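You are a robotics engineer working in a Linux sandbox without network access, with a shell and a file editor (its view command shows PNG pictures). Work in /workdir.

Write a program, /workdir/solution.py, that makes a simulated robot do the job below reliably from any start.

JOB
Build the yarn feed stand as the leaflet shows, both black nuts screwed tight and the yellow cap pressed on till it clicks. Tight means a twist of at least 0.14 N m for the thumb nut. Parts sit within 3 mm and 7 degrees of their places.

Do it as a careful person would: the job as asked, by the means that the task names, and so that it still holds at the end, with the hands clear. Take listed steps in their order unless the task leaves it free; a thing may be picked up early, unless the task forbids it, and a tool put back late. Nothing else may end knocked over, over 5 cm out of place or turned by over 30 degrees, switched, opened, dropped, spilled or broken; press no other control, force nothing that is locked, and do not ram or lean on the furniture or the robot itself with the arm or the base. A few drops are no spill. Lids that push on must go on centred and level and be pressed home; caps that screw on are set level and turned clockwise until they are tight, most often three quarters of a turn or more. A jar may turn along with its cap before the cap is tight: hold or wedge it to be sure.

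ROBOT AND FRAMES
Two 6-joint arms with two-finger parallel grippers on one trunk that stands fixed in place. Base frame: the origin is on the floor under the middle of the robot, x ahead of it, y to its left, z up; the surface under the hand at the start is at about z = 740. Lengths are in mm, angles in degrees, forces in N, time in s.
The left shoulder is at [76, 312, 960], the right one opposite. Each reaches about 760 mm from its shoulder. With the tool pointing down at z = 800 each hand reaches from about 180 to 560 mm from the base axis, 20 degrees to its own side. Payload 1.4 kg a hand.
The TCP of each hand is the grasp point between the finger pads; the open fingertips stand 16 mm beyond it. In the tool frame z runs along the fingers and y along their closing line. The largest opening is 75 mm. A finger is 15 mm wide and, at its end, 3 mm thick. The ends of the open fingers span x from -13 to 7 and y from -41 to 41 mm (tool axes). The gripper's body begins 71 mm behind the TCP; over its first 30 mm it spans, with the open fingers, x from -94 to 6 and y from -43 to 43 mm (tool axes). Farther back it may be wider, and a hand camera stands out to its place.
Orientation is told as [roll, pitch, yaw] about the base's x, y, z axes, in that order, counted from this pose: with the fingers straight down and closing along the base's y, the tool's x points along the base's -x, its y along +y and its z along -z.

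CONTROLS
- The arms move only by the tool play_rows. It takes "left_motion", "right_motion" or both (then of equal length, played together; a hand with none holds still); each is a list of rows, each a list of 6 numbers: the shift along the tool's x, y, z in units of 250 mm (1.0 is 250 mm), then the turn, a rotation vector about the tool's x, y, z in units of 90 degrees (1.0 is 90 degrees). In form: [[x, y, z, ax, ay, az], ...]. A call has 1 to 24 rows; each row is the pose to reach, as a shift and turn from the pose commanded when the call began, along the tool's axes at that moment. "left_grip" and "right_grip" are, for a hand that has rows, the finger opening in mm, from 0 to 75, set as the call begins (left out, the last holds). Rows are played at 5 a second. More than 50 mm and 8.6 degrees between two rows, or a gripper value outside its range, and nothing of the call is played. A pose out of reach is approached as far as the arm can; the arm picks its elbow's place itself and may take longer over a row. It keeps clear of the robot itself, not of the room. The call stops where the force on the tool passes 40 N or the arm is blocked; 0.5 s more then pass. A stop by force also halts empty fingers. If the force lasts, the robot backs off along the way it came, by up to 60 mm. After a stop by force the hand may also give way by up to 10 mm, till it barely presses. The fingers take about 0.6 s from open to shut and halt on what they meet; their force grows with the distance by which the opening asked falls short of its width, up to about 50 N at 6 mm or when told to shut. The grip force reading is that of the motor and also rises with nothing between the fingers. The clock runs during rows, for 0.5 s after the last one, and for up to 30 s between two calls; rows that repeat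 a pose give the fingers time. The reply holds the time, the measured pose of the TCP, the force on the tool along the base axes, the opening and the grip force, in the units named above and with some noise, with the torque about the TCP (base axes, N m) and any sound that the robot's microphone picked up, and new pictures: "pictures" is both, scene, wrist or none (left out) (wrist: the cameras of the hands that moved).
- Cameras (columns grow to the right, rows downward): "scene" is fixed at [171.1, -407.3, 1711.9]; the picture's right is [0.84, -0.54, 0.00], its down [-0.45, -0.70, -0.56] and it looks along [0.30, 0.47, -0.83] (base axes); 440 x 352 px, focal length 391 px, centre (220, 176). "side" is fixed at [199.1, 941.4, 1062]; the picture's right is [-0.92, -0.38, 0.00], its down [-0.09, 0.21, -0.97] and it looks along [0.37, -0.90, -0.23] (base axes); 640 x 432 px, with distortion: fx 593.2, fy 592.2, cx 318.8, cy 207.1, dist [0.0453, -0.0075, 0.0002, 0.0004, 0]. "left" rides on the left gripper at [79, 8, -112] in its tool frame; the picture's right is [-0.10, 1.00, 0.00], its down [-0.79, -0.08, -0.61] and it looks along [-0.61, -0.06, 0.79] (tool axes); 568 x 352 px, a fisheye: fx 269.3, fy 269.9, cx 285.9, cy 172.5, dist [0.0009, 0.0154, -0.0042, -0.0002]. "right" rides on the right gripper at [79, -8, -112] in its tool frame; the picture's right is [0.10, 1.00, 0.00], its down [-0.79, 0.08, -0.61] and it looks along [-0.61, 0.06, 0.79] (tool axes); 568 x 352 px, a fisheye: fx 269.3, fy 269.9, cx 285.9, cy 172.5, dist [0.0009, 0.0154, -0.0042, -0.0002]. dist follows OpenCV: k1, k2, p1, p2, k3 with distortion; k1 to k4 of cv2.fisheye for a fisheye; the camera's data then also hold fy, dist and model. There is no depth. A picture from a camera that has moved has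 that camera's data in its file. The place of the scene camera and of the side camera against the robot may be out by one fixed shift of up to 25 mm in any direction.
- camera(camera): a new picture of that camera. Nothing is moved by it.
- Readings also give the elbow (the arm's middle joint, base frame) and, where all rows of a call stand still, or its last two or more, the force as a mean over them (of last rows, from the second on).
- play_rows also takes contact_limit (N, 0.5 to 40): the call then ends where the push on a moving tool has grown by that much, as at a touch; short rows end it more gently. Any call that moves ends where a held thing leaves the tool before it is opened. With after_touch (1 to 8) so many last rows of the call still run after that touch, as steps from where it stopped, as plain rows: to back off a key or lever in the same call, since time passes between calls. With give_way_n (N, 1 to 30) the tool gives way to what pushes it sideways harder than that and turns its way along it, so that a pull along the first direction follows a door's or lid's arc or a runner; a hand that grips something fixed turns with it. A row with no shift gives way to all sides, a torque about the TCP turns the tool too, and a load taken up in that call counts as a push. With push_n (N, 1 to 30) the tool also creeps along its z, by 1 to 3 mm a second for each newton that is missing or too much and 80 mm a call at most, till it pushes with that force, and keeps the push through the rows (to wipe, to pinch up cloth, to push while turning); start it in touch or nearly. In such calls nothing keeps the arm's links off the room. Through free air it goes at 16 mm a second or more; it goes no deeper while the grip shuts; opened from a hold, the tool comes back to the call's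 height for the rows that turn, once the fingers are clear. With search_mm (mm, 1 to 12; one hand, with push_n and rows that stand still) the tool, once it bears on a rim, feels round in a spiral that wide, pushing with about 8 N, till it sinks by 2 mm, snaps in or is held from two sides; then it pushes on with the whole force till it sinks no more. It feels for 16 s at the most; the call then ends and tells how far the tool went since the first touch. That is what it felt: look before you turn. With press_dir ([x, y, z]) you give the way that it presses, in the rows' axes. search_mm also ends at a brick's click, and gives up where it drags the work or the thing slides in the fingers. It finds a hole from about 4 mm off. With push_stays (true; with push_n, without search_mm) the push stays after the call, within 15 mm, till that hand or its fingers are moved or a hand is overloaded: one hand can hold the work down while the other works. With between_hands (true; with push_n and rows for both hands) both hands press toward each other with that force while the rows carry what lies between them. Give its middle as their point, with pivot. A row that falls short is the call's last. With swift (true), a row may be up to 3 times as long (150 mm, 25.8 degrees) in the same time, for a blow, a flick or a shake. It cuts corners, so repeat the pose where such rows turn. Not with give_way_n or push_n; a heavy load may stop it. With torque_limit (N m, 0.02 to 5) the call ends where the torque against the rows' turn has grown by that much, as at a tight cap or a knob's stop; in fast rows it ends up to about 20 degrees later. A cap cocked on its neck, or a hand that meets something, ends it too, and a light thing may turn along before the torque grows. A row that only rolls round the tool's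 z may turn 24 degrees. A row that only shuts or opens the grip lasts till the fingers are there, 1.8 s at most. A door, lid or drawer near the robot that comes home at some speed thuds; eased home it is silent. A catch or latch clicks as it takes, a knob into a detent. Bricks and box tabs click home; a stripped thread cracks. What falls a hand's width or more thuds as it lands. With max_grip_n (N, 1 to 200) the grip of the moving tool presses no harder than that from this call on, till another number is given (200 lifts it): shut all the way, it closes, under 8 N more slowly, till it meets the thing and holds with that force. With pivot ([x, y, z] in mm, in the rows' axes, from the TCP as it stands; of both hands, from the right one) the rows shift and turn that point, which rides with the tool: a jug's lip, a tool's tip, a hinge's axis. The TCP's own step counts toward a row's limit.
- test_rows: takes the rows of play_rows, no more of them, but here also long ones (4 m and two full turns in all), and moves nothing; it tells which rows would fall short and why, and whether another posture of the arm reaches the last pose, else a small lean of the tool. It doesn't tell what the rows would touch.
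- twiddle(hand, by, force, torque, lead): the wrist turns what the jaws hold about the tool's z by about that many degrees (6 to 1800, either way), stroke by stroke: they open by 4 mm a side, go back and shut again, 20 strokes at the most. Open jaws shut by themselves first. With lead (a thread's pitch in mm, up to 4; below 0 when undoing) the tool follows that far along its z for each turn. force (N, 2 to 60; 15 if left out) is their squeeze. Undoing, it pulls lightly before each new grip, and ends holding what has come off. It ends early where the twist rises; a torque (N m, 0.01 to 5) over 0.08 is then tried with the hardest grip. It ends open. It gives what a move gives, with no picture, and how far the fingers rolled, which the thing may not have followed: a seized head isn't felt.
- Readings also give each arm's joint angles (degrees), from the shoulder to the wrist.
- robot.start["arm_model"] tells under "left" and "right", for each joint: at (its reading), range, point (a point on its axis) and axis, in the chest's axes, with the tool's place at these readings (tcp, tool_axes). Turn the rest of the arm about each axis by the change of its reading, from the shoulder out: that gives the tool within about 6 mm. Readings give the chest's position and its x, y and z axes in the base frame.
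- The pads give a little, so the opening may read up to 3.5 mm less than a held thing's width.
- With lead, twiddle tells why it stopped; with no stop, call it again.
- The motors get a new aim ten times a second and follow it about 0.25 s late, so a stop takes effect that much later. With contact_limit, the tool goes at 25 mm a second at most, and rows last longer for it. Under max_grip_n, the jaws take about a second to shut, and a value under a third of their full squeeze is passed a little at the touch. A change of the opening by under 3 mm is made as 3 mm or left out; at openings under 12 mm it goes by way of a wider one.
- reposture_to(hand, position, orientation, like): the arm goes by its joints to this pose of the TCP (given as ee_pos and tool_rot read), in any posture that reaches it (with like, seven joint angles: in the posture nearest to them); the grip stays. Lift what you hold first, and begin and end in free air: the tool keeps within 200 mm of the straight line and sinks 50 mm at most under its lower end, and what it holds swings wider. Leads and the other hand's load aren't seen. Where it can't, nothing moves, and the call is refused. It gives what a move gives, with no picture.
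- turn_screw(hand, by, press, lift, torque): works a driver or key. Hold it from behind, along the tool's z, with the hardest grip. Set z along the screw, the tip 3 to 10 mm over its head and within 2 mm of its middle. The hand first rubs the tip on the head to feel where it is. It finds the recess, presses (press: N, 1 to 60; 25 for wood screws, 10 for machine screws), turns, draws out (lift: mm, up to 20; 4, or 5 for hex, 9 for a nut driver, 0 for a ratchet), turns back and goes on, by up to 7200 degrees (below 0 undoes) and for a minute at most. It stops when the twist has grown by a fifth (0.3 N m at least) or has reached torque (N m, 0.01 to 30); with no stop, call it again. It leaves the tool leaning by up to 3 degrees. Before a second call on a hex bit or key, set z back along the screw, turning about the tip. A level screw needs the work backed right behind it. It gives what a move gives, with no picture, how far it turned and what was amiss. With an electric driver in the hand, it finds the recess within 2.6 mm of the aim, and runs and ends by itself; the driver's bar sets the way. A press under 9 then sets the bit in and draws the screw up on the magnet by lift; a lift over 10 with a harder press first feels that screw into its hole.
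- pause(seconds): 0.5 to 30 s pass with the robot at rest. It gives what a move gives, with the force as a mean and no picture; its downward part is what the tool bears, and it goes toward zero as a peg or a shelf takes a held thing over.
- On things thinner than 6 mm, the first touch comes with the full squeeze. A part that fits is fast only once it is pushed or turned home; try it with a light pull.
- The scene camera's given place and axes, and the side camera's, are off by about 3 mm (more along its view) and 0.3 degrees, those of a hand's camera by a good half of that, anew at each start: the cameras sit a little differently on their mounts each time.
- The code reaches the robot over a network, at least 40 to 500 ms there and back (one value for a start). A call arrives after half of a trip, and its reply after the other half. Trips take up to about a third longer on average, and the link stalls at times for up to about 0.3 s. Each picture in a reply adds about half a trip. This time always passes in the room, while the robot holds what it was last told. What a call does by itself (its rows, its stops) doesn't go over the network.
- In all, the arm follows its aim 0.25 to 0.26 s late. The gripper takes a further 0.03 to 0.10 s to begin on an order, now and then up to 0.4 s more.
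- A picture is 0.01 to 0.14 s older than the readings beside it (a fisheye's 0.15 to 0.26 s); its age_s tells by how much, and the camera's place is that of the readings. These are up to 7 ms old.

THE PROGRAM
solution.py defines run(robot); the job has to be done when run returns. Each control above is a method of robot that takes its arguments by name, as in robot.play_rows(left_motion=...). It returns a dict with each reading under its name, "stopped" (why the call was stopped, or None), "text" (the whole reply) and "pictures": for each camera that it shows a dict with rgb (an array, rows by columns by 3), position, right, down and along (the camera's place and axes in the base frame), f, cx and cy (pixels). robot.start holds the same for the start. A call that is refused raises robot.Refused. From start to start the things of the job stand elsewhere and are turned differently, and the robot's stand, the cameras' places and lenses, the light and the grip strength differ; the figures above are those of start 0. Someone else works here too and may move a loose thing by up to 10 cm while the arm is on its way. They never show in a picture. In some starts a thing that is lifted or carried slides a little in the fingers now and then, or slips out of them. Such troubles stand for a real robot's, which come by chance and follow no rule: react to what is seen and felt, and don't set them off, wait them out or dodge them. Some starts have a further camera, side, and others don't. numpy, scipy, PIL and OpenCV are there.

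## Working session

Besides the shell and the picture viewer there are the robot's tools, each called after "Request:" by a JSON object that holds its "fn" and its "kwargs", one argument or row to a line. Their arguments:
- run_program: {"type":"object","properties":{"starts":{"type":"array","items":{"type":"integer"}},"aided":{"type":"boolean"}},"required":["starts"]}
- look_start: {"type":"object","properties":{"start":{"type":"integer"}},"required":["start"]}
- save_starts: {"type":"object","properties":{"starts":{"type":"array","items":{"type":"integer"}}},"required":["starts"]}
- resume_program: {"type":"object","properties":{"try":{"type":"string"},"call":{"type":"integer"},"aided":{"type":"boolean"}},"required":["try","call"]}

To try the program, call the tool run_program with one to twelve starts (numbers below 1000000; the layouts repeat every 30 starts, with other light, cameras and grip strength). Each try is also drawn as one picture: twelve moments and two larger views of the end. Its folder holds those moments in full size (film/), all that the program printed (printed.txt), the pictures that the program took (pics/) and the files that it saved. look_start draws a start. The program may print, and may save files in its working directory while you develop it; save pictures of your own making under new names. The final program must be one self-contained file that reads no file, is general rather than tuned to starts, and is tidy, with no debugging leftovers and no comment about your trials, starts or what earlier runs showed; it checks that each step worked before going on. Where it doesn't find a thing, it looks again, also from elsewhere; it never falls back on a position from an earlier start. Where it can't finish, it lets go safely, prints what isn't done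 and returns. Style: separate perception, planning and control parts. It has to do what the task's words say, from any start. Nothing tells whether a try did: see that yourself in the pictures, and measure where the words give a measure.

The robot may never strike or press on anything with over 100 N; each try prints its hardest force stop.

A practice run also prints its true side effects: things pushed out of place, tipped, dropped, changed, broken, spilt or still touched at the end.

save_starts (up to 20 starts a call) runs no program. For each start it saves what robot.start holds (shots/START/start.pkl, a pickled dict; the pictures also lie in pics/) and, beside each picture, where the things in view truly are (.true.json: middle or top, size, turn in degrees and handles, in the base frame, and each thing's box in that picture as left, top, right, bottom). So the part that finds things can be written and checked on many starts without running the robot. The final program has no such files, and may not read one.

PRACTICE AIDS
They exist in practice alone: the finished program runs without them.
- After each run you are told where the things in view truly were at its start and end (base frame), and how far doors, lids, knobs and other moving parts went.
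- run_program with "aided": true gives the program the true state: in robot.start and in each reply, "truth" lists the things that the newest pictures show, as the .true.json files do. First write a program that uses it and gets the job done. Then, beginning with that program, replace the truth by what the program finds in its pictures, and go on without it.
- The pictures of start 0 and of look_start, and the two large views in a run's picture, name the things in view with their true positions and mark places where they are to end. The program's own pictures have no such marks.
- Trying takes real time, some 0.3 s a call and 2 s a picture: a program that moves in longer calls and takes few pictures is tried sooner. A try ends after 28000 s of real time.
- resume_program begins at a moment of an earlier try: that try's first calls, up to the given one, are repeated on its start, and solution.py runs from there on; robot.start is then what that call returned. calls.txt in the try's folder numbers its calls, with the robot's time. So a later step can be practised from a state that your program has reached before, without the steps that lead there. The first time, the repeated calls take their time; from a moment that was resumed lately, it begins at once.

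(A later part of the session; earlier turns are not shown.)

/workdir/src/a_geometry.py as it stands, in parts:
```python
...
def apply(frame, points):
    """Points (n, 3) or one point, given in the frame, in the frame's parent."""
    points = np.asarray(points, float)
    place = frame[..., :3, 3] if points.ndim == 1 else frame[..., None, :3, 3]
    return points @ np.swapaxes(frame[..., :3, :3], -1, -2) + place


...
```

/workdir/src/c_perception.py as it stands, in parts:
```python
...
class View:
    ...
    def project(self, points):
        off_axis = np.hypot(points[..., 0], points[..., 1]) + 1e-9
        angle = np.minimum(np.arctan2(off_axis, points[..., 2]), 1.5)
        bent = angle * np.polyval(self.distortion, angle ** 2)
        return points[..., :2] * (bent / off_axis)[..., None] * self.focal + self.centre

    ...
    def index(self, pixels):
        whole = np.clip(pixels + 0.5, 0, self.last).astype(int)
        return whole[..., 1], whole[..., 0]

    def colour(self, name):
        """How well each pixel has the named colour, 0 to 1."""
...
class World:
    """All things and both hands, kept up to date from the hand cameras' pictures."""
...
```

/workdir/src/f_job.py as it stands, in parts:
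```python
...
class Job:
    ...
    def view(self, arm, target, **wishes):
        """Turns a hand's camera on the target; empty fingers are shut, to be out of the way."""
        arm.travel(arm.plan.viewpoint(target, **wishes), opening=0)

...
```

```bash
cd /workdir && sed -n 331,640p src/f_job.py
```

```text
        def entered():
            past = place.tip - place.height(thing)
            if 0.3 * enough < past < enough + 2:
                place.carrier.nudged()
                arm.hand.strained()
                self.rig.look(*self.arms.values())
            note("   entered?", place.offset(thing)[:2], round(past, 1), round(place.tip - place.height(thing), 1), arm.force)
            return place.tip - place.height(thing) > enough

        aside = np.zeros(2)
        for attempt in range(1, 13):
            self.bring(arm, thing, place.frame(place.tip - depth) @ shift(*aside) @ facing, learn=False)
            if entered():
                return
            aside = np.clip(aside - 0.5 * place.offset(thing)[:2], -3, 3)
            for widest in (2.0, 2.6):
                arm.rub(thing.pose[:3, 3], place.frame(0)[:3, 3], 1.5, widest)
                if entered():
                    return
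            self.bring(arm, thing, place.frame(place.tip + 6) @ facing)
            if attempt % 2 == 0:
                self.watch(arm, place.frame(place.tip)[:3, 3])
            self.look_at_held(arm, thing, place.carrier)
        raise BadGrip(f"the {thing.kind} does not go on")

    def lower(self, arm, thing, place, facing):
        """Takes the thing down its axis until it rests or goes no farther."""
        stride = 12
        for _ in range(6):
            height = place.offset(thing)[2]
            goal = place.frame(place.rest + max(height - stride, -2.5)) @ facing
            arm.glide(goal @ invert(thing.pose) @ arm.hand.pose, pace=6)
            note("   lower", place.offset(thing), arm.force)
            if place.offset(thing)[2] > max(4, height - stride + 6):
                arm.rub(thing.pose[:3, 3], place.frame(0)[:3, 3], 2.5, 2.0)
                note("   rub", place.offset(thing), arm.force)
            if place.offset(thing)[2] < 3 or place.offset(thing)[2] > height - 6:
                return
            stride = 28

    def lodge(self, thing, place, height):
        """From now on the thing belongs to its place, and is expected at this height on its axis."""
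        yaw = yaw_of(invert(place.frame(0)) @ thing.pose) if thing.kind == "guide bar" else 0.0
        thing.put(place.carrier, upright([*place.at, height], wrap(yaw, np.pi)),
                  spread((0.4, 0.4, 1.0), (DEG, DEG, 2 * DEG * (thing.kind == "guide bar"))))
        thing.place, thing.seated, thing.last_seat = place, False, (place.carrier, thing.local, place)

    def check_on(self, arm, thing, place, leeway):
        """Makes sure by sight that the held thing is on its axis and may be let go."""
        arm.ease()
        arm.hand.strained()
        self.look_at_held(arm, thing, place.carrier)
        note("check on", place.offset(thing))
        if np.linalg.norm(place.offset(thing)) > leeway:
            raise Trouble(f"the {thing.kind} has not gone on")

    def let_go(self, arm, opening):
        arm.ease()
        arm.grip(opening)
        arm.hand.strained()

    def confirm(self, arm, thing, place, leeway=3.0):
        """Makes sure by sight that the thing is on its axis, level, and down to within the leeway."""
        place.carrier.nudged()
        for _ in range(4):
            seen = self.rig.look(*self.arms.values()).get(thing)
            note("confirm", seen, place.offset(thing), round(lean_of(thing.pose) / DEG, 1))
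            if seen and (np.abs(place.offset(thing)) < (4, 4, leeway)).all() and lean_of(thing.pose) < 7 * DEG:
                thing.seated = True
                return
            target = apply(thing.pose, thing.shape.centre)
            self.retire(self.rig.other(arm))
            self.view(arm, target)
            self.watch(arm, target)
        thing.lose()
        raise Trouble(f"the {thing.kind} does not sit on the {place.name}")

    def drop_on(self, thing, place):
        """Fits a part that slides home by its own weight."""
        arm, handling = self.nearest_arm(thing.pose[:3, 3]), handling_of(thing)
        if thing.place is not place:
            arm = self.fetch(thing, place)
            facing = arm.plan.facing(thing, handling, place)
            self.present(arm, thing, place, facing)
            self.engage(arm, thing, place, facing)
            self.lower(arm, thing, place, facing)
            self.lodge(thing, place, place.rest)
            self.let_go(arm, handling.opening)
            arm.back_off(30)
        self.confirm(arm, thing, place)

    # ---------------------------------------------------------------- the nuts

    def screw_on(self, nut, place):
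        arm, handling = self.arms[place.side], handling_of(nut)
        if nut.place is place:
            self.confirm(arm, nut, place, leeway=9)
        else:
            arm = self.fetch(nut, place)
            self.start_thread(arm, nut, place, handling)
        self.run_down(arm, nut, place, handling)
        arm.back_off(30)
        self.confirm(arm, nut, place)

    def start_thread(self, arm, nut, place, handling):
        grip, start, end = arm.plan.stroke(place.frame(place.mouth), [invert(nut.pose) @ arm.hand.pose], handling.opening)
        facing = upright([0, 0, 0], (start + 2 * end) / 3 if start - end < 90 * DEG else (start + end) / 2 + 20 * DEG)
        self.present(arm, nut, place, facing)
        self.engage(arm, nut, place, facing, depth=4.5, enough=1.5)
        self.retire(self.rig.other(arm))
        height, grip = place.height(nut), invert(nut.pose) @ arm.hand.pose
        self.lodge(nut, place, height)
        arm.check(arm.orbit(place.frame(height - 4), grip, end + wrap(yaw_of(facing) - end), end, 8 * DEG))
        self.let_go(arm, handling.opening)

    def run_down(self, arm, nut, place, handling):
        """Turns the nut stroke by stroke until it is tight."""
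        grip, start, end = arm.plan.stroke(place.frame(place.rest), handling.grips, handling.opening)
        note("stroke", round(np.arccos(-grip[2, 2]) / DEG), round((start - end) / DEG))
        height, turned, unseen = place.height(nut), 0.0, 2 * np.pi
        if np.linalg.norm((arm.hand.pose - nut.pose)[:3, 3]) > 20:
            self.retire(self.rig.other(arm))
            goal = arm.reach(place.frame(height) @ upright([0, 0, 0], start) @ grip)
            arm.travel(goal - 2.5 * arm.run_in(goal), opening=handling.opening)
            self.rig.look(arm)
            arm.settle(arm.reach(place.frame(height) @ upright([0, 0, 0], start) @ grip))
        while turned < 10 * 2 * np.pi:
            self.regrip(arm, place.frame(height), grip, start)
            if unseen > 1.9 * np.pi:
                nut.loosen(spread((0.2, 0.2, 1.5), 0))
                if self.rig.look(arm).get(nut):
                    height, unseen = place.height(nut), 0.0
                note("  nut at", round(height, 2), unseen)
            self.pinch(arm, handling, 30)
            resists = self.turn(arm, place.frame(height - 1), grip, start, end, height < place.rest + 2)
            arm.grip(handling.opening)
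            turned, unseen = turned + start - end, unseen + start - end
            height -= THREAD_PITCH * (start - end) / (2 * np.pi)
            due, height = height < place.rest - 0.5, max(height, place.rest)
            self.lodge(nut, place, height)
            if resists or due:
                self.regrip(arm, place.frame(height), grip, (start + end) / 2 + 15 * DEG)
                if self.tighten(arm, place.frame(height), handling):
                    return
        raise Trouble("the nut does not get tight")

    def regrip(self, arm, axis, grip, yaw):
        """Takes the open fingers back round the nut."""
        now = invert(axis) @ arm.hand.pose
        start = yaw + wrap(np.arctan2(-now[0, 1], now[1, 1]) - yaw + 80 * DEG) - 80 * DEG
        goal = axis @ upright([0, 0, 0], yaw) @ grip
        off = untwist(invert(axis @ upright([0, 0, 0], start) @ grip) @ arm.hand.pose)
        if np.linalg.norm(off[:3]) > 5 or np.linalg.norm(off[3:]) > 4 * DEG:
            arm.glide(axis @ upright([0, 0, 4], start) @ grip)
        arm.check(arm.orbit(axis @ shift(z=1), grip, start, yaw, 14 * DEG))
        for _ in range(3):
            note("  back", (invert(goal) @ arm.hand.pose)[:3, 3])
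            if np.linalg.norm((invert(goal) @ arm.hand.pose)[:3, 3]) < 3.2:
                return
            arm.settle(arm.reach(goal))

    def pinch(self, arm, handling, squeeze):
        arm.grip(0, max_grip_n=squeeze)
        if abs(arm.hand.opening - handling.width + 1) > 4:
            arm.grip(handling.opening)
            raise Trouble("the fingers have shut on nothing")

    def turn(self, arm, axis, grip, start, end, wary):
        """One stroke; a wary one goes in short stages and ends where the nut resists. Tells whether it did."""
        for a, b in pairwise(np.linspace(start, end, 5 if wary else 2)):
            stopped = arm.orbit(axis, grip, a, b)
            astray = (invert(axis @ upright([0, 0, 0], b) @ grip) @ arm.hand.pose)[:3, 3]
            note("  turned", round(b / DEG), arm.torque[2], astray, arm.hand.opening)
            if stopped or (wary and (arm.torque[2] > self.RESISTING or np.linalg.norm(astray) > 6)):
                return True
        return False

    def tighten(self, arm, axis, handling):
        """Twists with the hardest grip, a little more at a time so that the thread is safe. Tells if it holds."""
        self.pinch(arm, handling, 200)
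        joints, grip, twists = arm.hand.joints, invert(axis) @ arm.hand.pose, []
        for ahead in np.arange(1.2, 9, 0.5) * DEG:
            goal = arm.plan.solve(axis @ upright([0, 0, 0], -ahead) @ grip, joints, arm.hand.slack)[0]
            arm.check(arm.play([arm.leading(joints, goal)] * 3))
            twists.append(arm.torque[2])
            if len(twists) > 1 and min(twists[-2:]) > self.TIGHT or len(twists) > 5 and max(twists) < self.RESISTING:
                break
        note("  tighten", np.array(twists))
        arm.grip(handling.opening)
        return np.median(twists[-3:]) > self.TIGHT - 0.03

    # ---------------------------------------------------------------- the bar and the cap

    def pass_on(self, giver, bar, place):
        """The other hand takes the bar by its faces, the only way in which it can reach the mast's top."""
        taker = self.rig.other(giver)
        frame, grip = taker.plan.meeting(giver.plan, bar, BAR_BY_FACES, place)
        note("meeting", frame[:3, 3], round(yaw_of(frame) / DEG), untwist(grip))
        self.retire(taker)
        giver.travel(self.holding(giver, bar, frame))
        taker.travel(taker.reach(bar.pose @ grip @ shift(z=-55)), opening=60)
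        self.look_at_held(giver, bar)
        for back in (25, 0, 0, 0):
            taker.steer(bar.pose @ grip @ shift(z=-back))
            self.rig.look(*self.arms.values())
            miss = untwist(invert(bar.pose @ grip) @ taker.hand.pose)
            note("  reach", miss[:3], miss[3:] / DEG)
            if np.linalg.norm(miss[:3]) < 3.5:
                break
        taker.grip(0, max_grip_n=BAR_BY_FACES.squeeze)
        note("  shut", taker.hand.opening)
        if abs(taker.hand.opening - BAR_BY_FACES.width) > 4:
            taker.grip(60)
            taker.back_off(45)
            raise Trouble("the second hand did not get the bar")
        giver.grip(44)
        bar.pass_to(taker.hand)
        giver.back_off(40)
        taker.hand.strained()
        bar.loosen(spread((2, 2, 2), 2 * DEG))
        self.look_at_held(taker, bar)
        return taker

    def lay_on(self, bar, place):
        arm = self.nearest_arm(bar.pose[:3, 3])
        if bar.place is not place:
            arm = self.fetch(bar)
            if arm.hand.opening > BAR_BY_FACES.width + 5:
                arm = self.pass_on(arm, bar, place)
            facing = arm.plan.facing(bar, BAR_BY_FACES, place)
            self.present(arm, bar, place, facing)
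            self.engage(arm, bar, place, facing)
            self.find_tenon(arm, bar, place, facing)
            self.lower(arm, bar, place, facing)
            self.check_on(arm, bar, place, leeway=6)
            self.lodge(bar, place, place.rest)
            self.let_go(arm, BAR_BY_FACES.opening)
            arm.back_off(45)
        self.confirm(arm, bar, place)

    def find_tenon(self, arm, bar, place, facing):
        """With the pin through the bar's hole, feels round until the hole drops over the tenon."""
        for attempt in range(12):
            arm.glide(place.frame(place.mouth - 4) @ facing @ invert(bar.pose) @ arm.hand.pose, pace=4)
            note("   tenon", place.offset(bar)[:2], round(place.mouth - place.height(bar), 1), arm.force)
            if place.height(bar) > place.mouth - 3:
                arm.rub(bar.pose[:3, 3], place.frame(0)[:3, 3], 1.5, (2.0, 2.6, 3.2)[attempt % 3])
                note("   rub", place.offset(bar)[:2], round(place.mouth - place.height(bar), 1), arm.force)
            if place.height(bar) < place.mouth - 3:
                return
            if attempt % 3 == 2:
                self.look_at_held(arm, bar, place.carrier)
        raise Trouble("the bar does not go over the tenon")

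    def press_on(self, cap, place):
        arm, handling, clicks = self.arms[place.side], handling_of(cap), self.rig.clicks
        if cap.place is place:
            self.confirm(arm, cap, place, leeway=5)
            grip, cost = arm.plan.grasp(cap, handling)
            self.retire(self.rig.other(arm))
            self.approach(arm, cap, handling, grip)
        else:
            arm = self.fetch(cap, place)
            facing = arm.plan.facing(cap, handling, place)
            self.present(arm, cap, place, facing)
            self.engage(arm, cap, place, facing)
        point = cap.pose[:3, 3]
        self.pinch(arm, handling, 200)
        for force in range(4, 33, 2):
            stopped = arm.play(arm.plan.steps([arm.aim, arm.bearing_down(point, [0, 0, -force])], 8, 3 * DEG))
            note("  press", force, arm.force, arm.torque)
            if self.rig.clicks > clicks or stopped:
                break
        if self.rig.clicks == clicks and cap.held_by():
            self.check_on(arm, cap, place, leeway=4)
        self.lodge(cap, place, place.rest)
        self.let_go(arm, handling.opening)
        arm.back_off(30)
        self.confirm(arm, cap, place)
        if self.rig.clicks == clicks:
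            raise Trouble("the cap has not clicked")


def run(robot):
    job = Job(robot)
    try:
        job.build()
    except Trouble as trouble:
        print(f"Giving up: {trouble}.")
        for kind, _, place, _ in job.steps:
            print(f"Not done: {kind} on the {place.name}.")
    job.leave()
```

```bash
cd /workdir && cat dev/harness.py dev/exp12.py dev/ed.py && cat dev/mock.py && cat tmp/t2.py
```

```text
import pickle,time,os,traceback,io,zlib,base64
np.set_printoptions(precision=2,suppress=True,linewidth=200)
CUR=[None]; RIG=[None]; TRACE={}; _NF=[]
def note(*w):
    if not _NF: _NF.append(open('notes.txt','w'))
    print('[%d %.0f]'%(CUR[0].n,CUR[0].t),*w,file=_NF[0],flush=True)
class Logged:
    def __init__(s,robot): s.r=robot; s.start=robot.start; s.log=[]; s.Refused=robot.Refused; s.n=0; s.t=0; s.first=0
    def __getattr__(s,name):
        if name.startswith('__') or name=='r': raise AttributeError(name)
        def f(**k):
            r=getattr(s.r,name)(**k); s.n=getattr(s.r,'at',None) if REPLAY else s.n+1; s.log.append((name,k,r)); s.t=r.get('time_s',s.t)
            RANDOM.bit_generator.state=np.random.default_rng(s.n).bit_generator.state
            if r.get('stopped'): note('STOPPED',r['stopped'][:70])
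            if r.get('heard'): note('HEARD',r['heard'])
            for l in r['text'].split('\n'):
                if 'out of reach' in l: note('SHORT',l)
            return r
        return f
    def save(s): pickle.dump((s.start,s.log),open('log.pkl','wb')); open('first.txt','w').write(str(s.first))
REPLAY=False
def run(robot):
    robot=Logged(robot); CUR[0]=robot
    try: experiment(robot)
    except Exception: print(traceback.format_exc()[-600:]); note('CRASH',traceback.format_exc())
    if not REPLAY: robot.save()
_read=Rig.read
def _rd(self,reply): _read(self,reply); RIG[0]=self
Rig.read=_rd
_lose=Thing.lose
def _ls(self): note('LOST',self.kind,self.pose[:3,3].round()); _lose(self)
Thing.lose=_ls
_disc=World.discover
def _dc(self,thing,view,*a,**k):
    r=_disc(self,thing,view,*a,**k)
    if r and CUR[0].n>12: note('FOUND',thing.kind,thing.pose[:3,3].round())
    return r
World.discover=_dc
_rem=World.rematch
def _rm(self,thing,match):
    b=thing.pose; r=_rem(self,thing,match)
    if r: note('shifted',match.view.hand.side,thing.kind,(untwist(invert(b)@thing.pose)*[1,1,1,57,57,57]).round(1),'%.2f %.0f'%(match.edge_share,match.surprise))
    return r
World.rematch=_rm
class _Pk(pickle.Pickler):
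    def persistent_id(s,o):
        if isinstance(o,type) and globals().get(o.__name__) is o: return ('c',o.__name__)
        if isinstance(o,Logged): return ('r',0)
        if isinstance(o,Shape): return ('s',[k for k,v in SHAPES.items() if v is o][0])
class _Un(pickle.Unpickler):
    def persistent_load(s,p): return globals()[p[1]] if p[0]=='c' else CUR[0] if p[0]=='r' else SHAPES[p[1]]
def checkpoint(job,name=''):
    if not REPLAY: _Pk(open('ck_%d.pkl'%CUR[0].n,'wb')).dump((CUR[0].n,job,RANDOM.bit_generator.state))
    note('checkpoint',name)
CKPT=None
def restore():
    n,job,RANDOM.bit_generator.state=_Un(io.BytesIO(zlib.decompress(base64.b64decode(CKPT)))).load(); CUR[0].n=CUR[0].first=n; return job
if 'Job' in globals():
    _eng=Job.engage
    def _en(self,arm,thing,*a,**k):
        if thing.kind in('guide bar','cap'): checkpoint(self,thing.kind+' held')
        return _eng(self,arm,thing,*a,**k)
    Job.engage=_en
STEPS=range(15)
_co=Job.carry_out
def _carry(self,kind,side,place,fit): checkpoint(self,kind+' '+side); return _co(self,kind,side,place,fit)
Job.carry_out=_carry
_init=Trouble.__init__
def _ti(self,*a): note('TROUBLE',*a); _init(self,*a)
Trouble.__init__=_ti
def experiment(robot):
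    if CKPT: j=restore()
    else:
        j=Job(robot); j.survey(); j.steps=[j.steps[i] for i in STEPS]
    try:
        while j.steps:
            j.carry_out(*j.steps[0]); j.steps.pop(0)
        note('DONE')
    except Trouble as t: print('GAVE UP',t)
    j.leave()
def sub(f,a,b,n=1):
    import glob
    f=glob.glob('/workdir/src/'+f+'*')[0]
    s=open(f).read(); assert s.count(a)>=1,(f,a); assert n!=1 or s.count(a)==1,(f,a,s.count(a)); open(f,'w').write(s.replace(a,b))
def cut(f,a,b,new):
    """replace from the start of a up to (not including) b"""
    import glob
    f=glob.glob('/workdir/src/'+f+'*')[0]
    s=open(f).read(); assert s.count(a)==1,(f,a,s.count(a)); i=s.index(a); j=s.index(b,i+1) if b else len(s); open(f,'w').write(s[:i]+new+s[j:])
"""kinematic dry run of the whole job from the truths: mock.py [-m SEED] [-s steps] layouts"""
import os,sys
os.environ['OMP_NUM_THREADS']=os.environ['OPENBLAS_NUM_THREADS']='1'
sys.path.insert(0,'/workdir/dev'); sys.path.insert(0,'/workdir/tmp')
import lib,time,traceback
from lib import *
from t2 import setup
lib.checkpoint=lambda *a:None
V='-v' in sys.argv
def note(*w):
    if V: print(*w)
lib.note=note
JOB=[None]; STAT={}
def play(self,aims,opening=None,**k):
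    q=self.hand.joints
    for a in aims: q=np.clip(q,a-self.LAG,a+self.LAG)
    STAT['t']+=len(aims)*.2+.8
    self.aim=np.array(aims[-1]); w=self.hand.opening
    if opening is not None:
        w=opening; tip=apply(self.hand.pose,(0,0,6))
        if opening==0:
            for t in JOB[0].world.things:
                if t.known and t.kind not in FIXTURES and t.shape.solids[0].distance(apply(invert(t.pose),tip))<(8 if t.kind in('cap','thumb nut') else 2):
                    w=12.9 if t.kind=='guide bar' and abs(self.hand.pose[2,1])>.7 else handling_of(t).width
                if t.known and t.kind.endswith('cone') and t.shape.solids[1].distance(apply(invert(t.pose),apply(self.hand.pose,(5,0,11))))<0: w=22
        if k.get('max_grip_n')==200: JOB[0].rig.clicks+=0
    self.hand.joints,self.hand.opening=q,w; self.hand.slack=np.clip(q-self.aim,-.45*DEG,.45*DEG)
    JOB[0].rig.clicks+=1
    return None
Arm.play=play
Arm.read=lambda s,r:s.__dict__.update(force=np.zeros(3),torque=np.zeros(3))
Rig.look=lambda self,*a:{t:True for t in self.world.things if t.known}
Thing.doubt=lambda s,o:0.
Thing.centred_in=lambda s,h:None
Hand.touches=lambda *a:None
Job.tighten=lambda *a:True
_turn=getattr(Job,"turn",None)
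Job.turn=lambda self,*a:(_turn(self,*a),a[1][2,3]<TABLE_Z+61.2)[1]
_route=Planner.route
def route(self,goal,*a,**k):
    start=self.hand.joints
    try: c=_route(self,goal,*a,**k)
    except Trouble:
        if V: print('start',start/DEG,'goal',goal/DEG,self.clearance(np.array([start,goal])))
        STAT['fail']=(self,goal); raise
    g=self.clearance(self.steps([start,*c],12,4*DEG)); ends=self.clearance(np.array([start,goal]))
    if g.min()<min(ends.min(),12)-3: STAT['tight'].append('%s %.0f(%.0f,%.0f)'%(sys._getframe(2).f_code.co_name,g.min(),*ends))
    return c
Planner.route=route
def dry(i,steps=None,seed=None):
    j=JOB[0]=setup(i); out=[]; t0=time.time(); STAT.update(t=0,tight=[])
    for a in j.arms.values(): a.hand.joints=a.aim=a.plan.home()
    rng=np.random.default_rng(seed)
    for n,(kind,side,place,fit) in enumerate(j.steps):
        c=[t for t in j.world.all(kind) if t.loose()]
        if not c: out.append('no '+kind); continue
        th=max(c,key=lambda t:t.pose[1,3]*j.arms[side].plan.outward)
        if steps and n not in steps: j.lodge(th,place,place.rest); continue
        if seed is not None and kind!='mast':
            for _ in range(200):
                a=rng.uniform(0,7); f=shift(*(rng.uniform(40,100)*np.array([np.cos(a),np.sin(a)])))@th.pose@upright([0,0,0],rng.uniform(-.5,.5))
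                f[2,3]=j.world.support(f[None,:3,3])[0]
                if j.world.room_round(th,f[None]@shift(z=2.1))[0]>(12 if f[2,3]==TABLE_Z else 2.5) and f[0,3]<760: th.local=f; break
        at=th.pose[:3,3].round()
        try: fit(th,place)
        except Trouble as e:
            out.append('%d %s: %s [%s]'%(n,at[:2],e,'>'.join(f.name for f in traceback.extract_tb(e.__traceback__)[2:-1])))
            if V: raise
            j.lodge(th,place,place.rest)
            for a in j.arms.values(): a.hand.joints=a.aim=a.plan.home()
    if out or STAT['tight'] or V: print(i,'sim %.0f cpu %.0f'%(STAT['t'],time.time()-t0),out,STAT['tight'],flush=True)
if __name__=='__main__':
    a=[x for x in sys.argv[1:] if x!='-v']; seed=steps=None
    while a and a[0][0]=='-':
        if a[0]=='-m': seed=int(a[1])
        else: steps=list(map(int,a[1].split(',')))
        a=a[2:]
    for i in map(int,a) if a else range(30): dry(i,steps,None if seed is None else seed+i)
"""offline planning over all layouts from the truths"""
import sys,pickle,json,glob,time
sys.path.insert(0,'/workdir/dev')
from lib import *
np.set_printoptions(precision=2,suppress=True,linewidth=200)
def truths(i):
    out={}
    for f in glob.glob(f'/workdir/shots/{i}/pics/*.true.json'):
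        for t in json.load(open(f))['things']: out[(t['name'],tuple(t['centre']))]=t
    return list(out.values())
class R: pass
def setup(i):
    r=R(); r.start=pickle.load(open(f'/workdir/shots/{i}/start.pkl','rb')); j=Job(r); w=j.world
    for t in truths(i):
        k={'feed stand base':'base','square mast':'mast','mast cap':'cap'}.get(t['name'],t['name'])
        if k=='yarn cone': k='red cone' if t['centre'][1]<0 else 'blue cone'
        th=[x for x in w.all(k) if not x.known]
        if th: th[0].put(None,upright([*t['centre'][:2],t['foot_top_z'][0]],t['yaw']*DEG),spread(.1,0))
    m=w.one('mast')
    if m.known: w.one('block').put(None,m.pose@shift(z=-6),spread(.1,0))
    return j
def hold(arm,thing,grip):
    q=arm.plan.solve(shift(z=30)@thing.pose@grip)[0]; arm.hand.joints=q
    thing.put(arm.hand,invert(grip),spread(.1,0))
if __name__=='__main__':
  for i in map(int,sys.argv[1:]) if sys.argv[1:] else range(30):
    j=setup(i); w=j.world; out=[]; t0=time.time()
    for kind,side,place,fit in j.steps:
        c=[t for t in w.all(kind) if t.loose()]
        if not c: out.append('no '+kind); continue
        th=max(c,key=lambda t:t.pose[1,3]*j.arms[side].plan.outward); arm=j.arms[side]; h=handling_of(th)
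        for a in j.arms.values(): a.hand.joints=a.plan.home()
        if kind in('thumb nut','mast','guide bar','cap','red cone'):
            g,cost=arm.plan.grasp(th,h,None if kind=='guide bar' else place)
            s='%s %.1f t%d'%(kind.split()[-1],cost,round(np.arccos(-g[2,2])/DEG))
            if kind=='thumb nut':
                hold(arm,th,g)
                try: _,a,b=arm.plan.stroke(place.frame(place.mouth),[g],h.opening); s+=' %d'%round((a-b)/DEG)
                except Trouble: s+=' X'
                th.put(place.carrier,shift(*place.at,place.rest),spread(.1,0)); th.fitted=True
                gg,a,b=arm.plan.stroke(place.frame(place.rest),h.grips,h.opening); s+=' (t%d %d)'%(round(np.arccos(-gg[2,2])/DEG),round((a-b)/DEG))
            if kind=='guide bar':
                sk=askew(g,th.shape); tip=apply(g,FINGERTIP); s+=' sk%d at%d'%(round(sk/DEG),tip[0])
                g=shift(tip[0],0,0)@upright([0,0,0],-sk)@shift(-tip[0],0,0)@g; hold(arm,th,g); arm.hand.opening=23
                try:
                    f,gr=j.arms['right'].plan.meeting(arm.plan,th,BAR_BY_FACES,place); s+=' meet%s y%d'%(f[:3,3].astype(int),round(yaw_of(f)/DEG))
                    th.put(j.arms['right'].hand,invert(gr),spread(.1,0))
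                    s+=' pl %.1f'%j.arms['right'].plan.placing_cost(j.arms['right'].plan.turned(th.shape,place.frame(place.rest)),[gr],place,40).min()
                except Trouble as e: s+=' X'
            out.append(s)
        th.put(place.carrier,shift(*place.at,place.rest),spread(.1,0)); th.fitted=True
    print(i,' | '.join(out),'%.0fs'%(time.time()-t0),flush=True)
```

```bash
cd /workdir && cat dev/ov.py dev/replay.py && ls runs | tail -14 && ls runs/$(ls runs | tail -1) && df -h . | tail -1
```

```text
"""ov.py RUN FROMCK CALL[:side][@x,y,w] ... : replays run from checkpoint and draws the model after each of these calls -> tmp/m.png"""
import sys,glob,pickle,os,time,io
os.environ['OMP_NUM_THREADS']=os.environ['OPENBLAS_NUM_THREADS']='1'
import numpy as np,cv2
d=sorted(glob.glob('/workdir/runs/'+sys.argv[1]+'*'))[-1]
S,LOG=pickle.load(open(d+'/log.pkl','rb'))
G={}; os.makedirs('/tmp/rp',exist_ok=True); os.chdir('/tmp/rp')
exec(compile(open(os.environ.get('SOL',d+'/solution.py')).read(),'solution.py','exec'),G)
ck=int(sys.argv[2]); first=int(open(d+'/first.txt').read()) if os.path.exists(d+'/first.txt') else 0; G['REPLAY']=True
want=[]
for a in sys.argv[3:]:
    a,_,c=a.partition('@'); n,_,s=a.partition(':'); want.append((int(n),s,[int(v) for v in c.split(',')] if c else None))
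class End(BaseException): pass
class Fake:
    class Refused(Exception): pass
    start=S; n=at=max(ck,first)
    def __getattr__(s,name):
        def f(**k):
            while k.get('pictures') and s.n-first<len(LOG) and not LOG[s.n-first][1].get('pictures'): s.n+=1
            if s.n>=max(w[0] for w in want) or s.n-first>=len(LOG): raise End
            if k.get('pictures') or not LOG[s.n-first][1].get('pictures'): s.n+=1
            s.at=s.n; return LOG[s.n-first-1][2]
        return f
if ck:
    import zlib,base64
    G['CKPT']=base64.b64encode(zlib.compress(open(d+'/ck_%d.pkl'%ck,'rb').read()))
ims=[]; fake=Fake()
W=G['World']; sv=W.survey; acc=W.accept
def accept(self,thing,m):
    b=thing.pose; acc(self,thing,m)
    if any(w[0]==fake.n for w in want): print(fake.n,m.view.hand.side,thing.kind,'share %.2f %.2f len %d sur %.0f'%(m.edge_share,m.colour_share,m.length,getattr(m,'surprise',0)),'moved',(G['untwist'](G['invert'](b)@thing.pose)*[1,1,1,57,57,57]).round(1))
W.accept=accept
def survey(self,views):
    r=sv(self,views)
    for view,(n,s,c) in [(v,w) for w in want for v in views]:
        if n==fake.n and s in('',view.hand.side[0]):
            im=(np.clip(view.rgb/1.9,0,1)**.8*255).astype(np.uint8)[...,::-1]
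            x,y,w=c or (284,176,568); h=w*352//568; sc=640/w
            x,y=567-x,351-y
            M=np.array([[-sc,0,320+sc*x],[0,-sc,198+sc*y]]); big=cv2.warpAffine(im,M,(640,396),flags=cv2.INTER_CUBIC)
            for t in self.things:
                if t.known:
                    cam=view.hand.camera; fr=G['invert'](cam)@t.pose
                    others=[(G['invert'](p)@cam,so) for p,so in self.solids([t])+[q for h_ in self.hands.values() for q in h_.solids()]]
                    m=G['Match'](view,t.shape,fr,None,others)
                    for p in view.project(G['apply'](fr,m.edges[:,:3])):
                        cv2.circle(big,tuple((M@np.r_[p,1]*8).astype(int)),6,{True:(0,255,255),False:(0,0,255),None:(255,0,255)}[r.get(t)],-1,cv2.LINE_AA,3)
            cv2.putText(big,'%d %s'%(n,view.hand.side),(5,18),0,.6,(0,255,255),2); ims.append(big)
    return r
W.survey=survey
G.update(S0=S,L0=LOG,ck0=ck,first0=first)
if os.environ.get('PRE'): exec(os.environ['PRE'],G)
try: G['run'](fake)
except End: pass
cols=2
while len(ims)%cols: ims.append(ims[0]*0)
if ims: cv2.imwrite('/workdir/tmp/m.png',np.vstack([np.hstack(ims[i:i+cols]) for i in range(0,len(ims),cols)]))
if os.environ.get('POST'): G['LOG']=LOG; exec(os.environ['POST'],G)
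"""replay.py RUN [code to run at the end]: runs solution.py against a run's logged replies"""
import sys,glob,pickle,os,time
os.environ['OMP_NUM_THREADS']=os.environ['OPENBLAS_NUM_THREADS']='1'
d=sorted(glob.glob('/workdir/runs/'+sys.argv[1]+'*'))[-1]
S,LOG=pickle.load(open(d+'/log.pkl','rb'))
class End(BaseException): pass
class Fake:
    class Refused(Exception): pass
    start=S; n=0; stop=int(os.environ.get('STOP',len(LOG)))
    def __getattr__(s,name):
        def f(**k):
            if s.n>=s.stop: raise End
            r=LOG[s.n][2]; s.n+=1; return r
        return f
os.makedirs('/tmp/rp',exist_ok=True); os.chdir('/tmp/rp')
G={}; exec(compile(open(os.environ.get('SOL','/workdir/solution.py')).read(),'solution.py','exec'),G)
if os.environ.get('PRE'): exec(os.environ['PRE'],G)
t=time.time()
try: G['run'](Fake())
except End: print('log ended',round(time.time()-t),'s')
if len(sys.argv)>2: G['LOG']=LOG; exec(sys.argv[2],G)
024_start170
024_start171
025_start180
025_start182
025_start184
025_start186
025_start189
025_start191
025_start193
025_start197
025_start201
025_start203
025_start205
025_start208
calls.txt
ck_10.pkl
ck_119.pkl
ck_142.pkl
ck_245.pkl
ck_32.pkl
ck_354.pkl
ck_381.pkl
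ck_404.pkl
ck_425.pkl
ck_453.pkl
ck_481.pkl
ck_517.pkl
ck_533.pkl
ck_54.pkl
ck_555.pkl
ck_76.pkl
ck_98.pkl
film
film.png
first.txt
log.pkl
notes.txt
pics
printed.txt
solution.py
/dev/vda        252G   16G   66G  19% /
```

```bash
cd /workdir && cat > tmp/mc.py <<'EOF'
import sys
_a=World.accept
def _acc(self,thing,m):
    _a(self,thing,m)
    if thing.kind=='mast' and len(m.inside)>20:
        idx=m.view.index(m.view.project(apply(m.frame,m.inside)))
        h=m.view.hsv[idx]
        print('mast',m.view.hand.side,'silver %.2f plate %.2f'%(m.view.colour('silver')[idx].mean(),m.view.colour('plate')[idx].mean()),'hsv',np.percentile(h,[10,50,90],axis=0).T.round(2).tolist(),'edge %.2f'%m.edge_share)
World.accept=_acc
EOF
for r in 025_start208 025_start180 025_start203; do ck=$(grep "checkpoint mast" runs/$r/notes.txt | sed 's/\[\([0-9]*\).*/\1/'); echo $r $ck; PRE="$(cat tmp/mc.py)" timeout 250 python3 dev/ov.py $r $ck $((ck+26)) 2>&1 | grep '^mast' | head -9; done
```

```text
025_start208 453
mast right silver 0.06 plate 0.08 hsv [[87.35, 108.42, 132.73], [0.13, 0.17, 0.23], [0.35, 0.6, 0.65]] edge 0.82
mast right silver 0.11 plate 0.11 hsv [[62.35, 118.81, 155.2], [0.15, 0.17, 0.28], [0.23, 0.65, 0.86]] edge 0.92
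mast right silver 0.13 plate 0.09 hsv [[62.58, 123.59, 156.84], [0.16, 0.18, 0.27], [0.27, 0.7, 0.91]] edge 0.93
mast right silver 0.13 plate 0.09 hsv [[59.92, 121.86, 155.63], [0.16, 0.21, 0.27], [0.17, 0.7, 0.91]] edge 0.95
mast left silver 0.50 plate 0.49 hsv [[106.81, 128.16, 137.8], [0.09, 0.14, 0.21], [0.54, 0.66, 0.72]] edge 0.89
mast right silver 0.05 plate 0.03 hsv [[143.29, 153.31, 162.02], [0.21, 0.26, 0.32], [0.15, 0.47, 0.85]] edge 0.95
mast left silver 0.59 plate 0.45 hsv [[71.15, 126.56, 135.69], [0.11, 0.16, 0.23], [0.61, 0.7, 0.82]] edge 0.84
mast right silver 0.20 plate 0.18 hsv [[103.56, 147.1, 157.13], [0.12, 0.23, 0.28], [0.14, 0.44, 0.82]] edge 0.87
025_start180 557
mast right silver 0.33 plate 0.48 hsv [[98.99, 125.8, 145.75], [0.06, 0.09, 0.12], [0.31, 0.47, 0.74]] edge 0.86
mast right silver 0.32 plate 0.39 hsv [[87.32, 109.29, 139.35], [0.07, 0.11, 0.17], [0.18, 0.49, 0.86]] edge 0.85
mast right silver 0.31 plate 0.37 hsv [[77.28, 111.19, 141.81], [0.07, 0.1, 0.18], [0.1, 0.48, 0.83]] edge 0.88
mast left silver 0.37 plate 0.66 hsv [[57.07, 88.32, 129.46], [0.09, 0.12, 0.15], [0.52, 0.57, 0.63]] edge 0.83
mast right silver 0.00 plate 0.00 hsv [[126.69, 140.26, 151.68], [0.13, 0.17, 0.27], [0.08, 0.36, 0.7]] edge 0.97
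mast left silver 0.45 plate 0.58 hsv [[40.83, 55.31, 122.36], [0.1, 0.13, 0.16], [0.51, 0.6, 0.76]] edge 0.84
mast right silver 0.01 plate 0.00 hsv [[121.35, 136.8, 146.69], [0.12, 0.18, 0.26], [0.06, 0.31, 0.65]] edge 0.94
mast left silver 0.48 plate 0.69 hsv [[49.61, 69.62, 121.83], [0.09, 0.12, 0.14], [0.51, 0.59, 0.72]] edge 0.85
mast right silver 0.02 plate 0.01 hsv [[120.53, 137.24, 150.23], [0.11, 0.19, 0.26], [0.06, 0.3, 0.65]] edge 0.96
025_start203 504
mast right silver 0.15 plate 0.13 hsv [[88.01, 103.82, 125.48], [0.13, 0.17, 0.21], [0.41, 0.63, 0.77]] edge 0.90
mast right silver 0.05 plate 0.07 hsv [[86.29, 105.32, 131.51], [0.13, 0.18, 0.23], [0.21, 0.54, 0.82]] edge 0.91
mast right silver 0.04 plate 0.06 hsv [[87.38, 110.93, 138.75], [0.13, 0.18, 0.23], [0.19, 0.53, 0.78]] edge 0.87
mast right silver 0.08 plate 0.09 hsv [[84.24, 107.94, 133.61], [0.14, 0.18, 0.24], [0.12, 0.58, 0.85]] edge 0.89
mast left silver 0.74 plate 0.78 hsv [[87.45, 105.45, 141.38], [0.09, 0.11, 0.17], [0.53, 0.7, 0.77]] edge 0.90
mast right silver 0.00 plate 0.00 hsv [[113.47, 135.72, 145.07], [0.15, 0.21, 0.3], [0.1, 0.43, 0.73]] edge 0.90
mast left silver 0.77 plate 0.79 hsv [[65.99, 95.89, 132.51], [0.09, 0.11, 0.16], [0.58, 0.71, 0.78]] edge 0.87
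mast right silver 0.00 plate 0.00 hsv [[139.2, 148.41, 154.29], [0.24, 0.29, 0.36], [0.12, 0.54, 0.95]] edge 0.94
mast left silver 0.72 plate 0.78 hsv [[60.9, 93.33, 135.57], [0.09, 0.11, 0.13], [0.52, 0.7, 0.76]] edge 0.90
```

```bash
cd /workdir && grep -H -i "left the tool\|leaves\|slipp\|lost its\|held thing" runs/*/notes.txt 2>/dev/null | cut -c1-150 | head -60; echo; for f in $(grep -l -i "STOPPED.*\(held\|left\|slip\)" runs/*/notes.txt); do echo "== $f"; grep -B3 -A3 -i "STOPPED.*\(held\|left\|slip\)" $f | cut -c1-140 | head -9; done | head -150
```

```text
runs/017_start7/notes.txt:[65 145] TROUBLE red cone the right arm was stopped: stopped in row 5 (right hand): the held thing left the tool; the comman
runs/018_start30/notes.txt:[470 858] STOPPED stopped in row 12 (left hand): the held thing left the tool; the comma
runs/018_start30/notes.txt:[980 1798] STOPPED stopped in row 12 (right hand): the held thing left the tool; the comm
runs/018_start31/notes.txt:[303 752] STOPPED stopped in row 16 (right hand): the held thing left the tool; the comm
runs/018_start32/notes.txt:[426 1021] STOPPED stopped in row 18 (right hand): the held thing left the tool; the comm
runs/018_start33/notes.txt:[166 432] STOPPED stopped in row 13 (left hand): the held thing left the tool; the comma
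runs/018_start34/notes.txt:[192 421] STOPPED stopped in row 1 (left hand): the held thing left the tool; the comman
runs/018_start34/notes.txt:[192 421] TROUBLE thumb nut the left arm was stopped: stopped in row 1 (left hand): the held thing left the tool; the comma
runs/018_start35/notes.txt:[141 412] STOPPED stopped in row 21 (left hand): the held thing left the tool; the comma
runs/018_start36/notes.txt:[205 507] STOPPED stopped in row 4 (right hand): the held thing left the tool; the comma
runs/018_start37/notes.txt:[306 698] STOPPED stopped in row 15 (right hand): the held thing left the tool; the comm
runs/018_start38/notes.txt:[615 1270] STOPPED stopped in row 13 (right hand): the held thing left the tool; the comm
runs/018_start39/notes.txt:[187 415] STOPPED stopped in row 13 (left hand): the held thing left the tool; the comma
runs/018_start39/notes.txt:[360 818] STOPPED stopped in row 17 (right hand): the held thing left the tool; the comm
runs/018_start40/notes.txt:[269 531] STOPPED stopped in row 12 (left hand): the held thing left the tool; the comma
runs/018_start41/notes.txt:[189 433] STOPPED stopped in row 20 (left hand): the held thing left the tool; the comma
runs/018_start41/notes.txt:[689 1368] STOPPED stopped in row 20 (right hand): the held thing left the tool; the comm
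runs/021_start49/notes.txt:[401 987] STOPPED stopped in row 7 (left hand): the held thing left the tool; the comman
runs/021_start49/notes.txt:[403 988] TROUBLE cone seat the left arm did not finish a move: stopped in row 7 (left hand): the held thing left the tool;
runs/022_start64/notes.txt:[127 277] STOPPED stopped in row 6 (right hand): the held thing left the tool; the comma
runs/022_start64/notes.txt:[129 278] TROUBLE the right arm did not finish a move: stopped in row 6 (right hand): the held thing left the tool; the com
runs/022_start65/notes.txt:[423 1076] STOPPED stopped in row 6 (right hand): the held thing left the tool; the comma
runs/022_start65/notes.txt:[425 1078] TROUBLE the right arm did not finish a move: stopped in row 6 (right hand): the held thing left the tool; the co
runs/022_start65/notes.txt:[441 1112] STOPPED stopped in row 6 (right hand): the held thing left the tool; the comma
runs/022_start65/notes.txt:[443 1114] TROUBLE the right arm did not finish a move: stopped in row 6 (right hand): the held thing left the tool; the co
runs/023_start68/notes.txt:[416 1030] STOPPED stopped in row 5 (right hand): the held thing left the tool; the comma
runs/023_start68/notes.txt:[418 1032] TROUBLE the right arm did not finish a move: stopped in row 5 (right hand): the held thing left the tool; the co
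runs/023_start71/notes.txt:[114 303] STOPPED stopped in row 8 (left hand): the held thing left the tool; the comman
runs/023_start71/notes.txt:[116 305] TROUBLE the left arm did not finish a move: stopped in row 8 (left hand): the held thing left the tool; the comma
runs/023_start85/notes.txt:[107 258] STOPPED stopped in row 5 (left hand): the held thing left the tool; the comman
runs/023_start85/notes.txt:[109 260] TROUBLE the left arm did not finish a move: stopped in row 5 (left hand): the held thing left the tool; the comma
runs/023_start93/notes.txt:[103 233] STOPPED stopped in row 6 (left hand): the held thing left the tool; the comman
runs/023_start93/notes.txt:[105 234] TROUBLE the left arm did not finish a move: stopped in row 6 (left hand): the held thing left the tool; the comma
runs/025_start186/notes.txt:[485 1218] STOPPED stopped in row 5 (left hand): the held thing left the tool; the comman
runs/025_start186/notes.txt:[487 1220] TROUBLE the left arm did not finish a move: stopped in row 5 (left hand): the held thing left the tool; the com
runs/025_start201/notes.txt:[520 1291] STOPPED stopped in row 3 (left hand): the held thing left the tool; the comman
runs/025_start201/notes.txt:[522 1293] TROUBLE the left arm did not finish a move: stopped in row 3 (left hand): the held thing left the tool; the com

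== runs/017_start6/notes.txt
[369 910] TROUBLE guide bar the fingers did not get the guide bar
[373 918] checkpoint cap right
[373 918] search ['mast'] [ 750.41 -124.87  740.  ]
[374 922] TROUBLE cap the left arm was stopped: stopped in row 14 (left hand): the arm was blocked; the commanded pose is now the measured o
[378 927] search ['mast'] [ 750.41 -124.87  740.  ]
[381 936] search ['mast'] [670. -80. 740.]
[383 939] search ['mast'] [ 670. -240.  740.]
== runs/017_start7/notes.txt
[59 133] take red cone [2.8  0.93 0.92]
[61 137] take red cone [ 1.3  -1.32 -0.08]
[63 141]   shut True 43.3 [43.5   0.39 48.46]
[65 145] TROUBLE red cone the right arm was stopped: stopped in row 5 (right hand): the held thing left the tool; the commanded pose is now 
[69 149] search ['red cone'] [ 657.28 -329.81  740.  ]
[71 153] plan right red cone 0.43 45
[75 161] take red cone [-1.56 -1.18 -0.63]
== runs/018_start30/notes.txt
[32 89]   back [-2.63  1.08 -0.02]
[33 90] shifted left blue cone [ 3.6  2.   0.2  0.  -0.   0. ] 0.68 6 -> 0.88 3
[33 90]   nut at 67.85 0.0
[35 94] STOPPED stopped in row 4 (left hand): the torque grew by the amount asked; the
[35 94]   turned -0.06 [-1.14  0.57  1.57]
[38 98]   back [-1.49  1.4  -0.04]
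[40 101] STOPPED stopped in row 4 (left hand): the torque grew by the amount asked; the
[40 101]   turned -0.05 [-0.69 -0.21  2.09]
[43 106]   back [-1.06  0.6  -2.1 ]
== runs/018_start31/notes.txt
[35 90] stroke 25 200
[36 95]   back [-0.61  2.23  0.72]
[37 96]   nut at 67.99 0.0
[39 103] STOPPED stopped in row 14 (left hand): the torque grew by the amount asked; th
[39 103]   turned -0.09 [-1.33 -0.03 -2.99]
[42 110]   back [-2.83  1.14  0.73]
[44 113] STOPPED stopped in row 4 (left hand): the torque grew by the amount asked; the
[44 113]   turned -0.03 [-1.11  2.16 -0.3 ]
[47 117]   back [-1.51  1.69 -0.2 ]
== runs/018_start32/notes.txt
[74 226]   back [ 1.14  1.26 -1.83]
[75 227] FOUND guide bar [602. 385. 740.]
[75 227]   nut at 67.56 0.0
[77 234] STOPPED stopped in row 15 (left hand): the torque grew by the amount asked; th
[77 234]   turned -0.1 [-0.02 -3.41  0.78]
[80 240]   back [-7.85 -0.35  3.23]
[81 244]   back [ 0.22 -3.63 -2.07]
--
[165 474]   back [-6.13 -1.11  2.65]
== runs/018_start33/notes.txt
[31 86]   back [0.99 1.37 3.96]
[32 90]   back [-0.25  0.63 -0.15]
[33 92]   nut at 67.2 0.0
[35 96] STOPPED stopped in row 6 (left hand): the torque grew by the amount asked; the
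[35 96]   turned -0.07 [-0.05 -0.57  0.21]
[38 102]   back [1.15 0.82 2.97]
[39 105]   back [ 1.31 -0.22  1.02]
--
[160 416]   tighten [0.06 0.12 0.09 0.1  0.09 0.1  0.13 0.11 0.12 0.12]
== runs/018_start34/notes.txt
[33 88]   back [ 2.36 -1.1  -1.99]
[34 92]   back [1.58 0.46 0.26]
[35 93]   nut at 68.02 0.0
[37 96] STOPPED stopped in row 5 (left hand): the torque grew by the amount asked; the
[37 96]   turned -0.07 [ 0.   -0.93 -1.02]
[40 101]   back [-2.08  1.4  -1.15]
[42 104] STOPPED stopped in row 4 (left hand): the torque grew by the amount asked; the
[42 104]   turned -0.05 [-1.   -1.36  2.31]
[45 108]   back [-2.22  0.24 -1.95]
== runs/018_start35/notes.txt
[46 143]   back [0.22 1.83 3.  ]
[47 147]   back [ 0.84 -0.04 -2.33]
[48 148]   nut at 67.21 0.0
[50 153] STOPPED stopped in row 8 (left hand): the torque grew by the amount asked; the
[50 153]   turned -0.04 [ 0.24 -0.52  2.6 ]
[53 158]   back [2.05 1.11 3.47]
[54 162]   back [0.5  1.54 2.08]
--
[135 393]   tighten [ 0.05  0.02  0.06  0.01  0.04  0.03  0.04 -0.01  0.04  0.07]
== runs/018_start36/notes.txt
[47 117] shifted left wax ring [ 0.2 -4.   0.3  0.   0.   0. ] 0.80 40 -> 0.98 0
[47 117] shifted left thumb nut [ 3.  -1.3  1.4 -1.7 -2.5 -0. ] 0.71 9 -> 0.89 8
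[47 117]   nut at 68.28 0.0
[49 122] STOPPED stopped in row 13 (left hand): the torque grew by the amount asked; th
[49 122]   turned -0.03 [ 3.52 -2.34  1.86]
[52 128]   back [-6.55  0.77  2.51]
[53 131]   back [-1.6  -2.84  1.14]
--
[150 384]   back [-5.5  -0.19  1.11]
== runs/018_start37/notes.txt
[34 90]   back [ 2.13 -0.58 -1.17]
[35 92] shifted left thumb nut [ 0.9 -0.6  0.5 -3.5 -3.3 -0. ] 0.66 1 -> 0.83 9
[35 92]   nut at 67.25 0.0
[37 95] STOPPED stopped in row 6 (left hand): the torque grew by the amount asked; the
[37 95]   turned -0.09 [-0.01 -0.29  2.03]
[40 99]   back [0.1  0.31 2.4 ]
[42 108]   turned 0.03 [ 0.2   0.14 -4.07]
--
[139 331]   back [2.82 1.93 3.41]
== runs/018_start38/notes.txt
[31 82] stroke 15 200
[33 88]   back [-2.51  0.84  0.37]
[34 90]   nut at 67.57 0.0
[36 95] STOPPED stopped in row 7 (left hand): the torque grew by the amount asked; the
[36 95]   turned -0.03 [-1.37  1.91  0.85]
[39 100]   back [-0.96  1.41  0.17]
[41 108]   turned 0.05 [ 2.25 -1.75 -0.75]
--
[111 292]   tighten [-0.01 -0.06  0.01 -0.04 -0.05 -0.07 -0.07 -0.07 -0.09 -0.1 ]
== runs/018_start39/notes.txt
[36 93] stroke 25 200
[38 99]   back [-2.    2.1   0.95]
[39 100]   nut at 67.63 0.0
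[41 104] STOPPED stopped in row 5 (left hand): the torque grew by the amount asked; the
[41 104]   turned -0.06 [-0.22  1.01  0.13]
[44 109]   back [-0.81  2.55  1.07]
[46 116]   turned 0.07 [ 0.44 -0.43  0.11]
--
[61 158]   nut at 65.9 0.0
== runs/018_start40/notes.txt
[31 76] stroke 25 200
[33 83]   back [-1.88  1.19  1.43]
[34 84]   nut at 67.93 0.0
[36 87] STOPPED stopped in row 4 (left hand): the torque grew by the amount asked; the
[36 87]   turned -0.07 [-2.79  0.41  0.16]
[39 91]   back [-2.12  0.37 -0.04]
[41 95] STOPPED stopped in row 4 (left hand): the torque grew by the amount asked; the
[41 95]   turned -0.05 [-1.95 -0.23  1.06]
[44 99]   back [-0.82  0.99 -0.87]
== runs/018_start41/notes.txt
[41 118]   nut at 68.03 0.0
[43 127]   turned 0.07 [-0.67 -1.64 -1.17]
[46 134]   back [-2.29  1.99 -0.23]
[48 138] STOPPED stopped in row 4 (left hand): the torque grew by the amount asked; the
[48 138]   turned -0.07 [-1.69 -1.3   0.67]
[51 142]   back [-2.21  1.27 -0.24]
[52 144]   nut at 67.33 0.0
[54 148] STOPPED stopped in row 5 (left hand): the torque grew by the amount asked; the
[54 148]   turned -0.06 [-1.85  0.27  1.08]
== runs/020_start0/notes.txt
[3 8] STOPPED stopped in row 2 (left hand): the force on the tool changed by as much
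[16 41] STOPPED stopped in row 2 (left hand): the force on the tool changed by as much
== runs/021_start49/notes.txt
[394 971] take cone seat [-1.12 -1.02 -0.73]
[397 978] shifted left blue cone [-3.1  2.5  2.   0.2 -0.2  0. ] 0.61 17 -> 0.89 19
[397 978]   shut True 52.1 [ 3.24  0.01 16.51]
[401 987] STOPPED stopped in row 7 (left hand): the held thing left the tool; the comman
[403 988] TROUBLE cone seat the left arm did not finish a move: stopped in row 7 (left hand): the held thing left the tool; the commanded po
[404 990] LOST cone seat [516. 211. 911.]
[405 991] search ['cone seat'] [516.21 210.86 740.  ]
[407 995] FOUND cone seat [550. 232. 740.]
== runs/022_start64/notes.txt
[118 256] plan right brass weight 10
```

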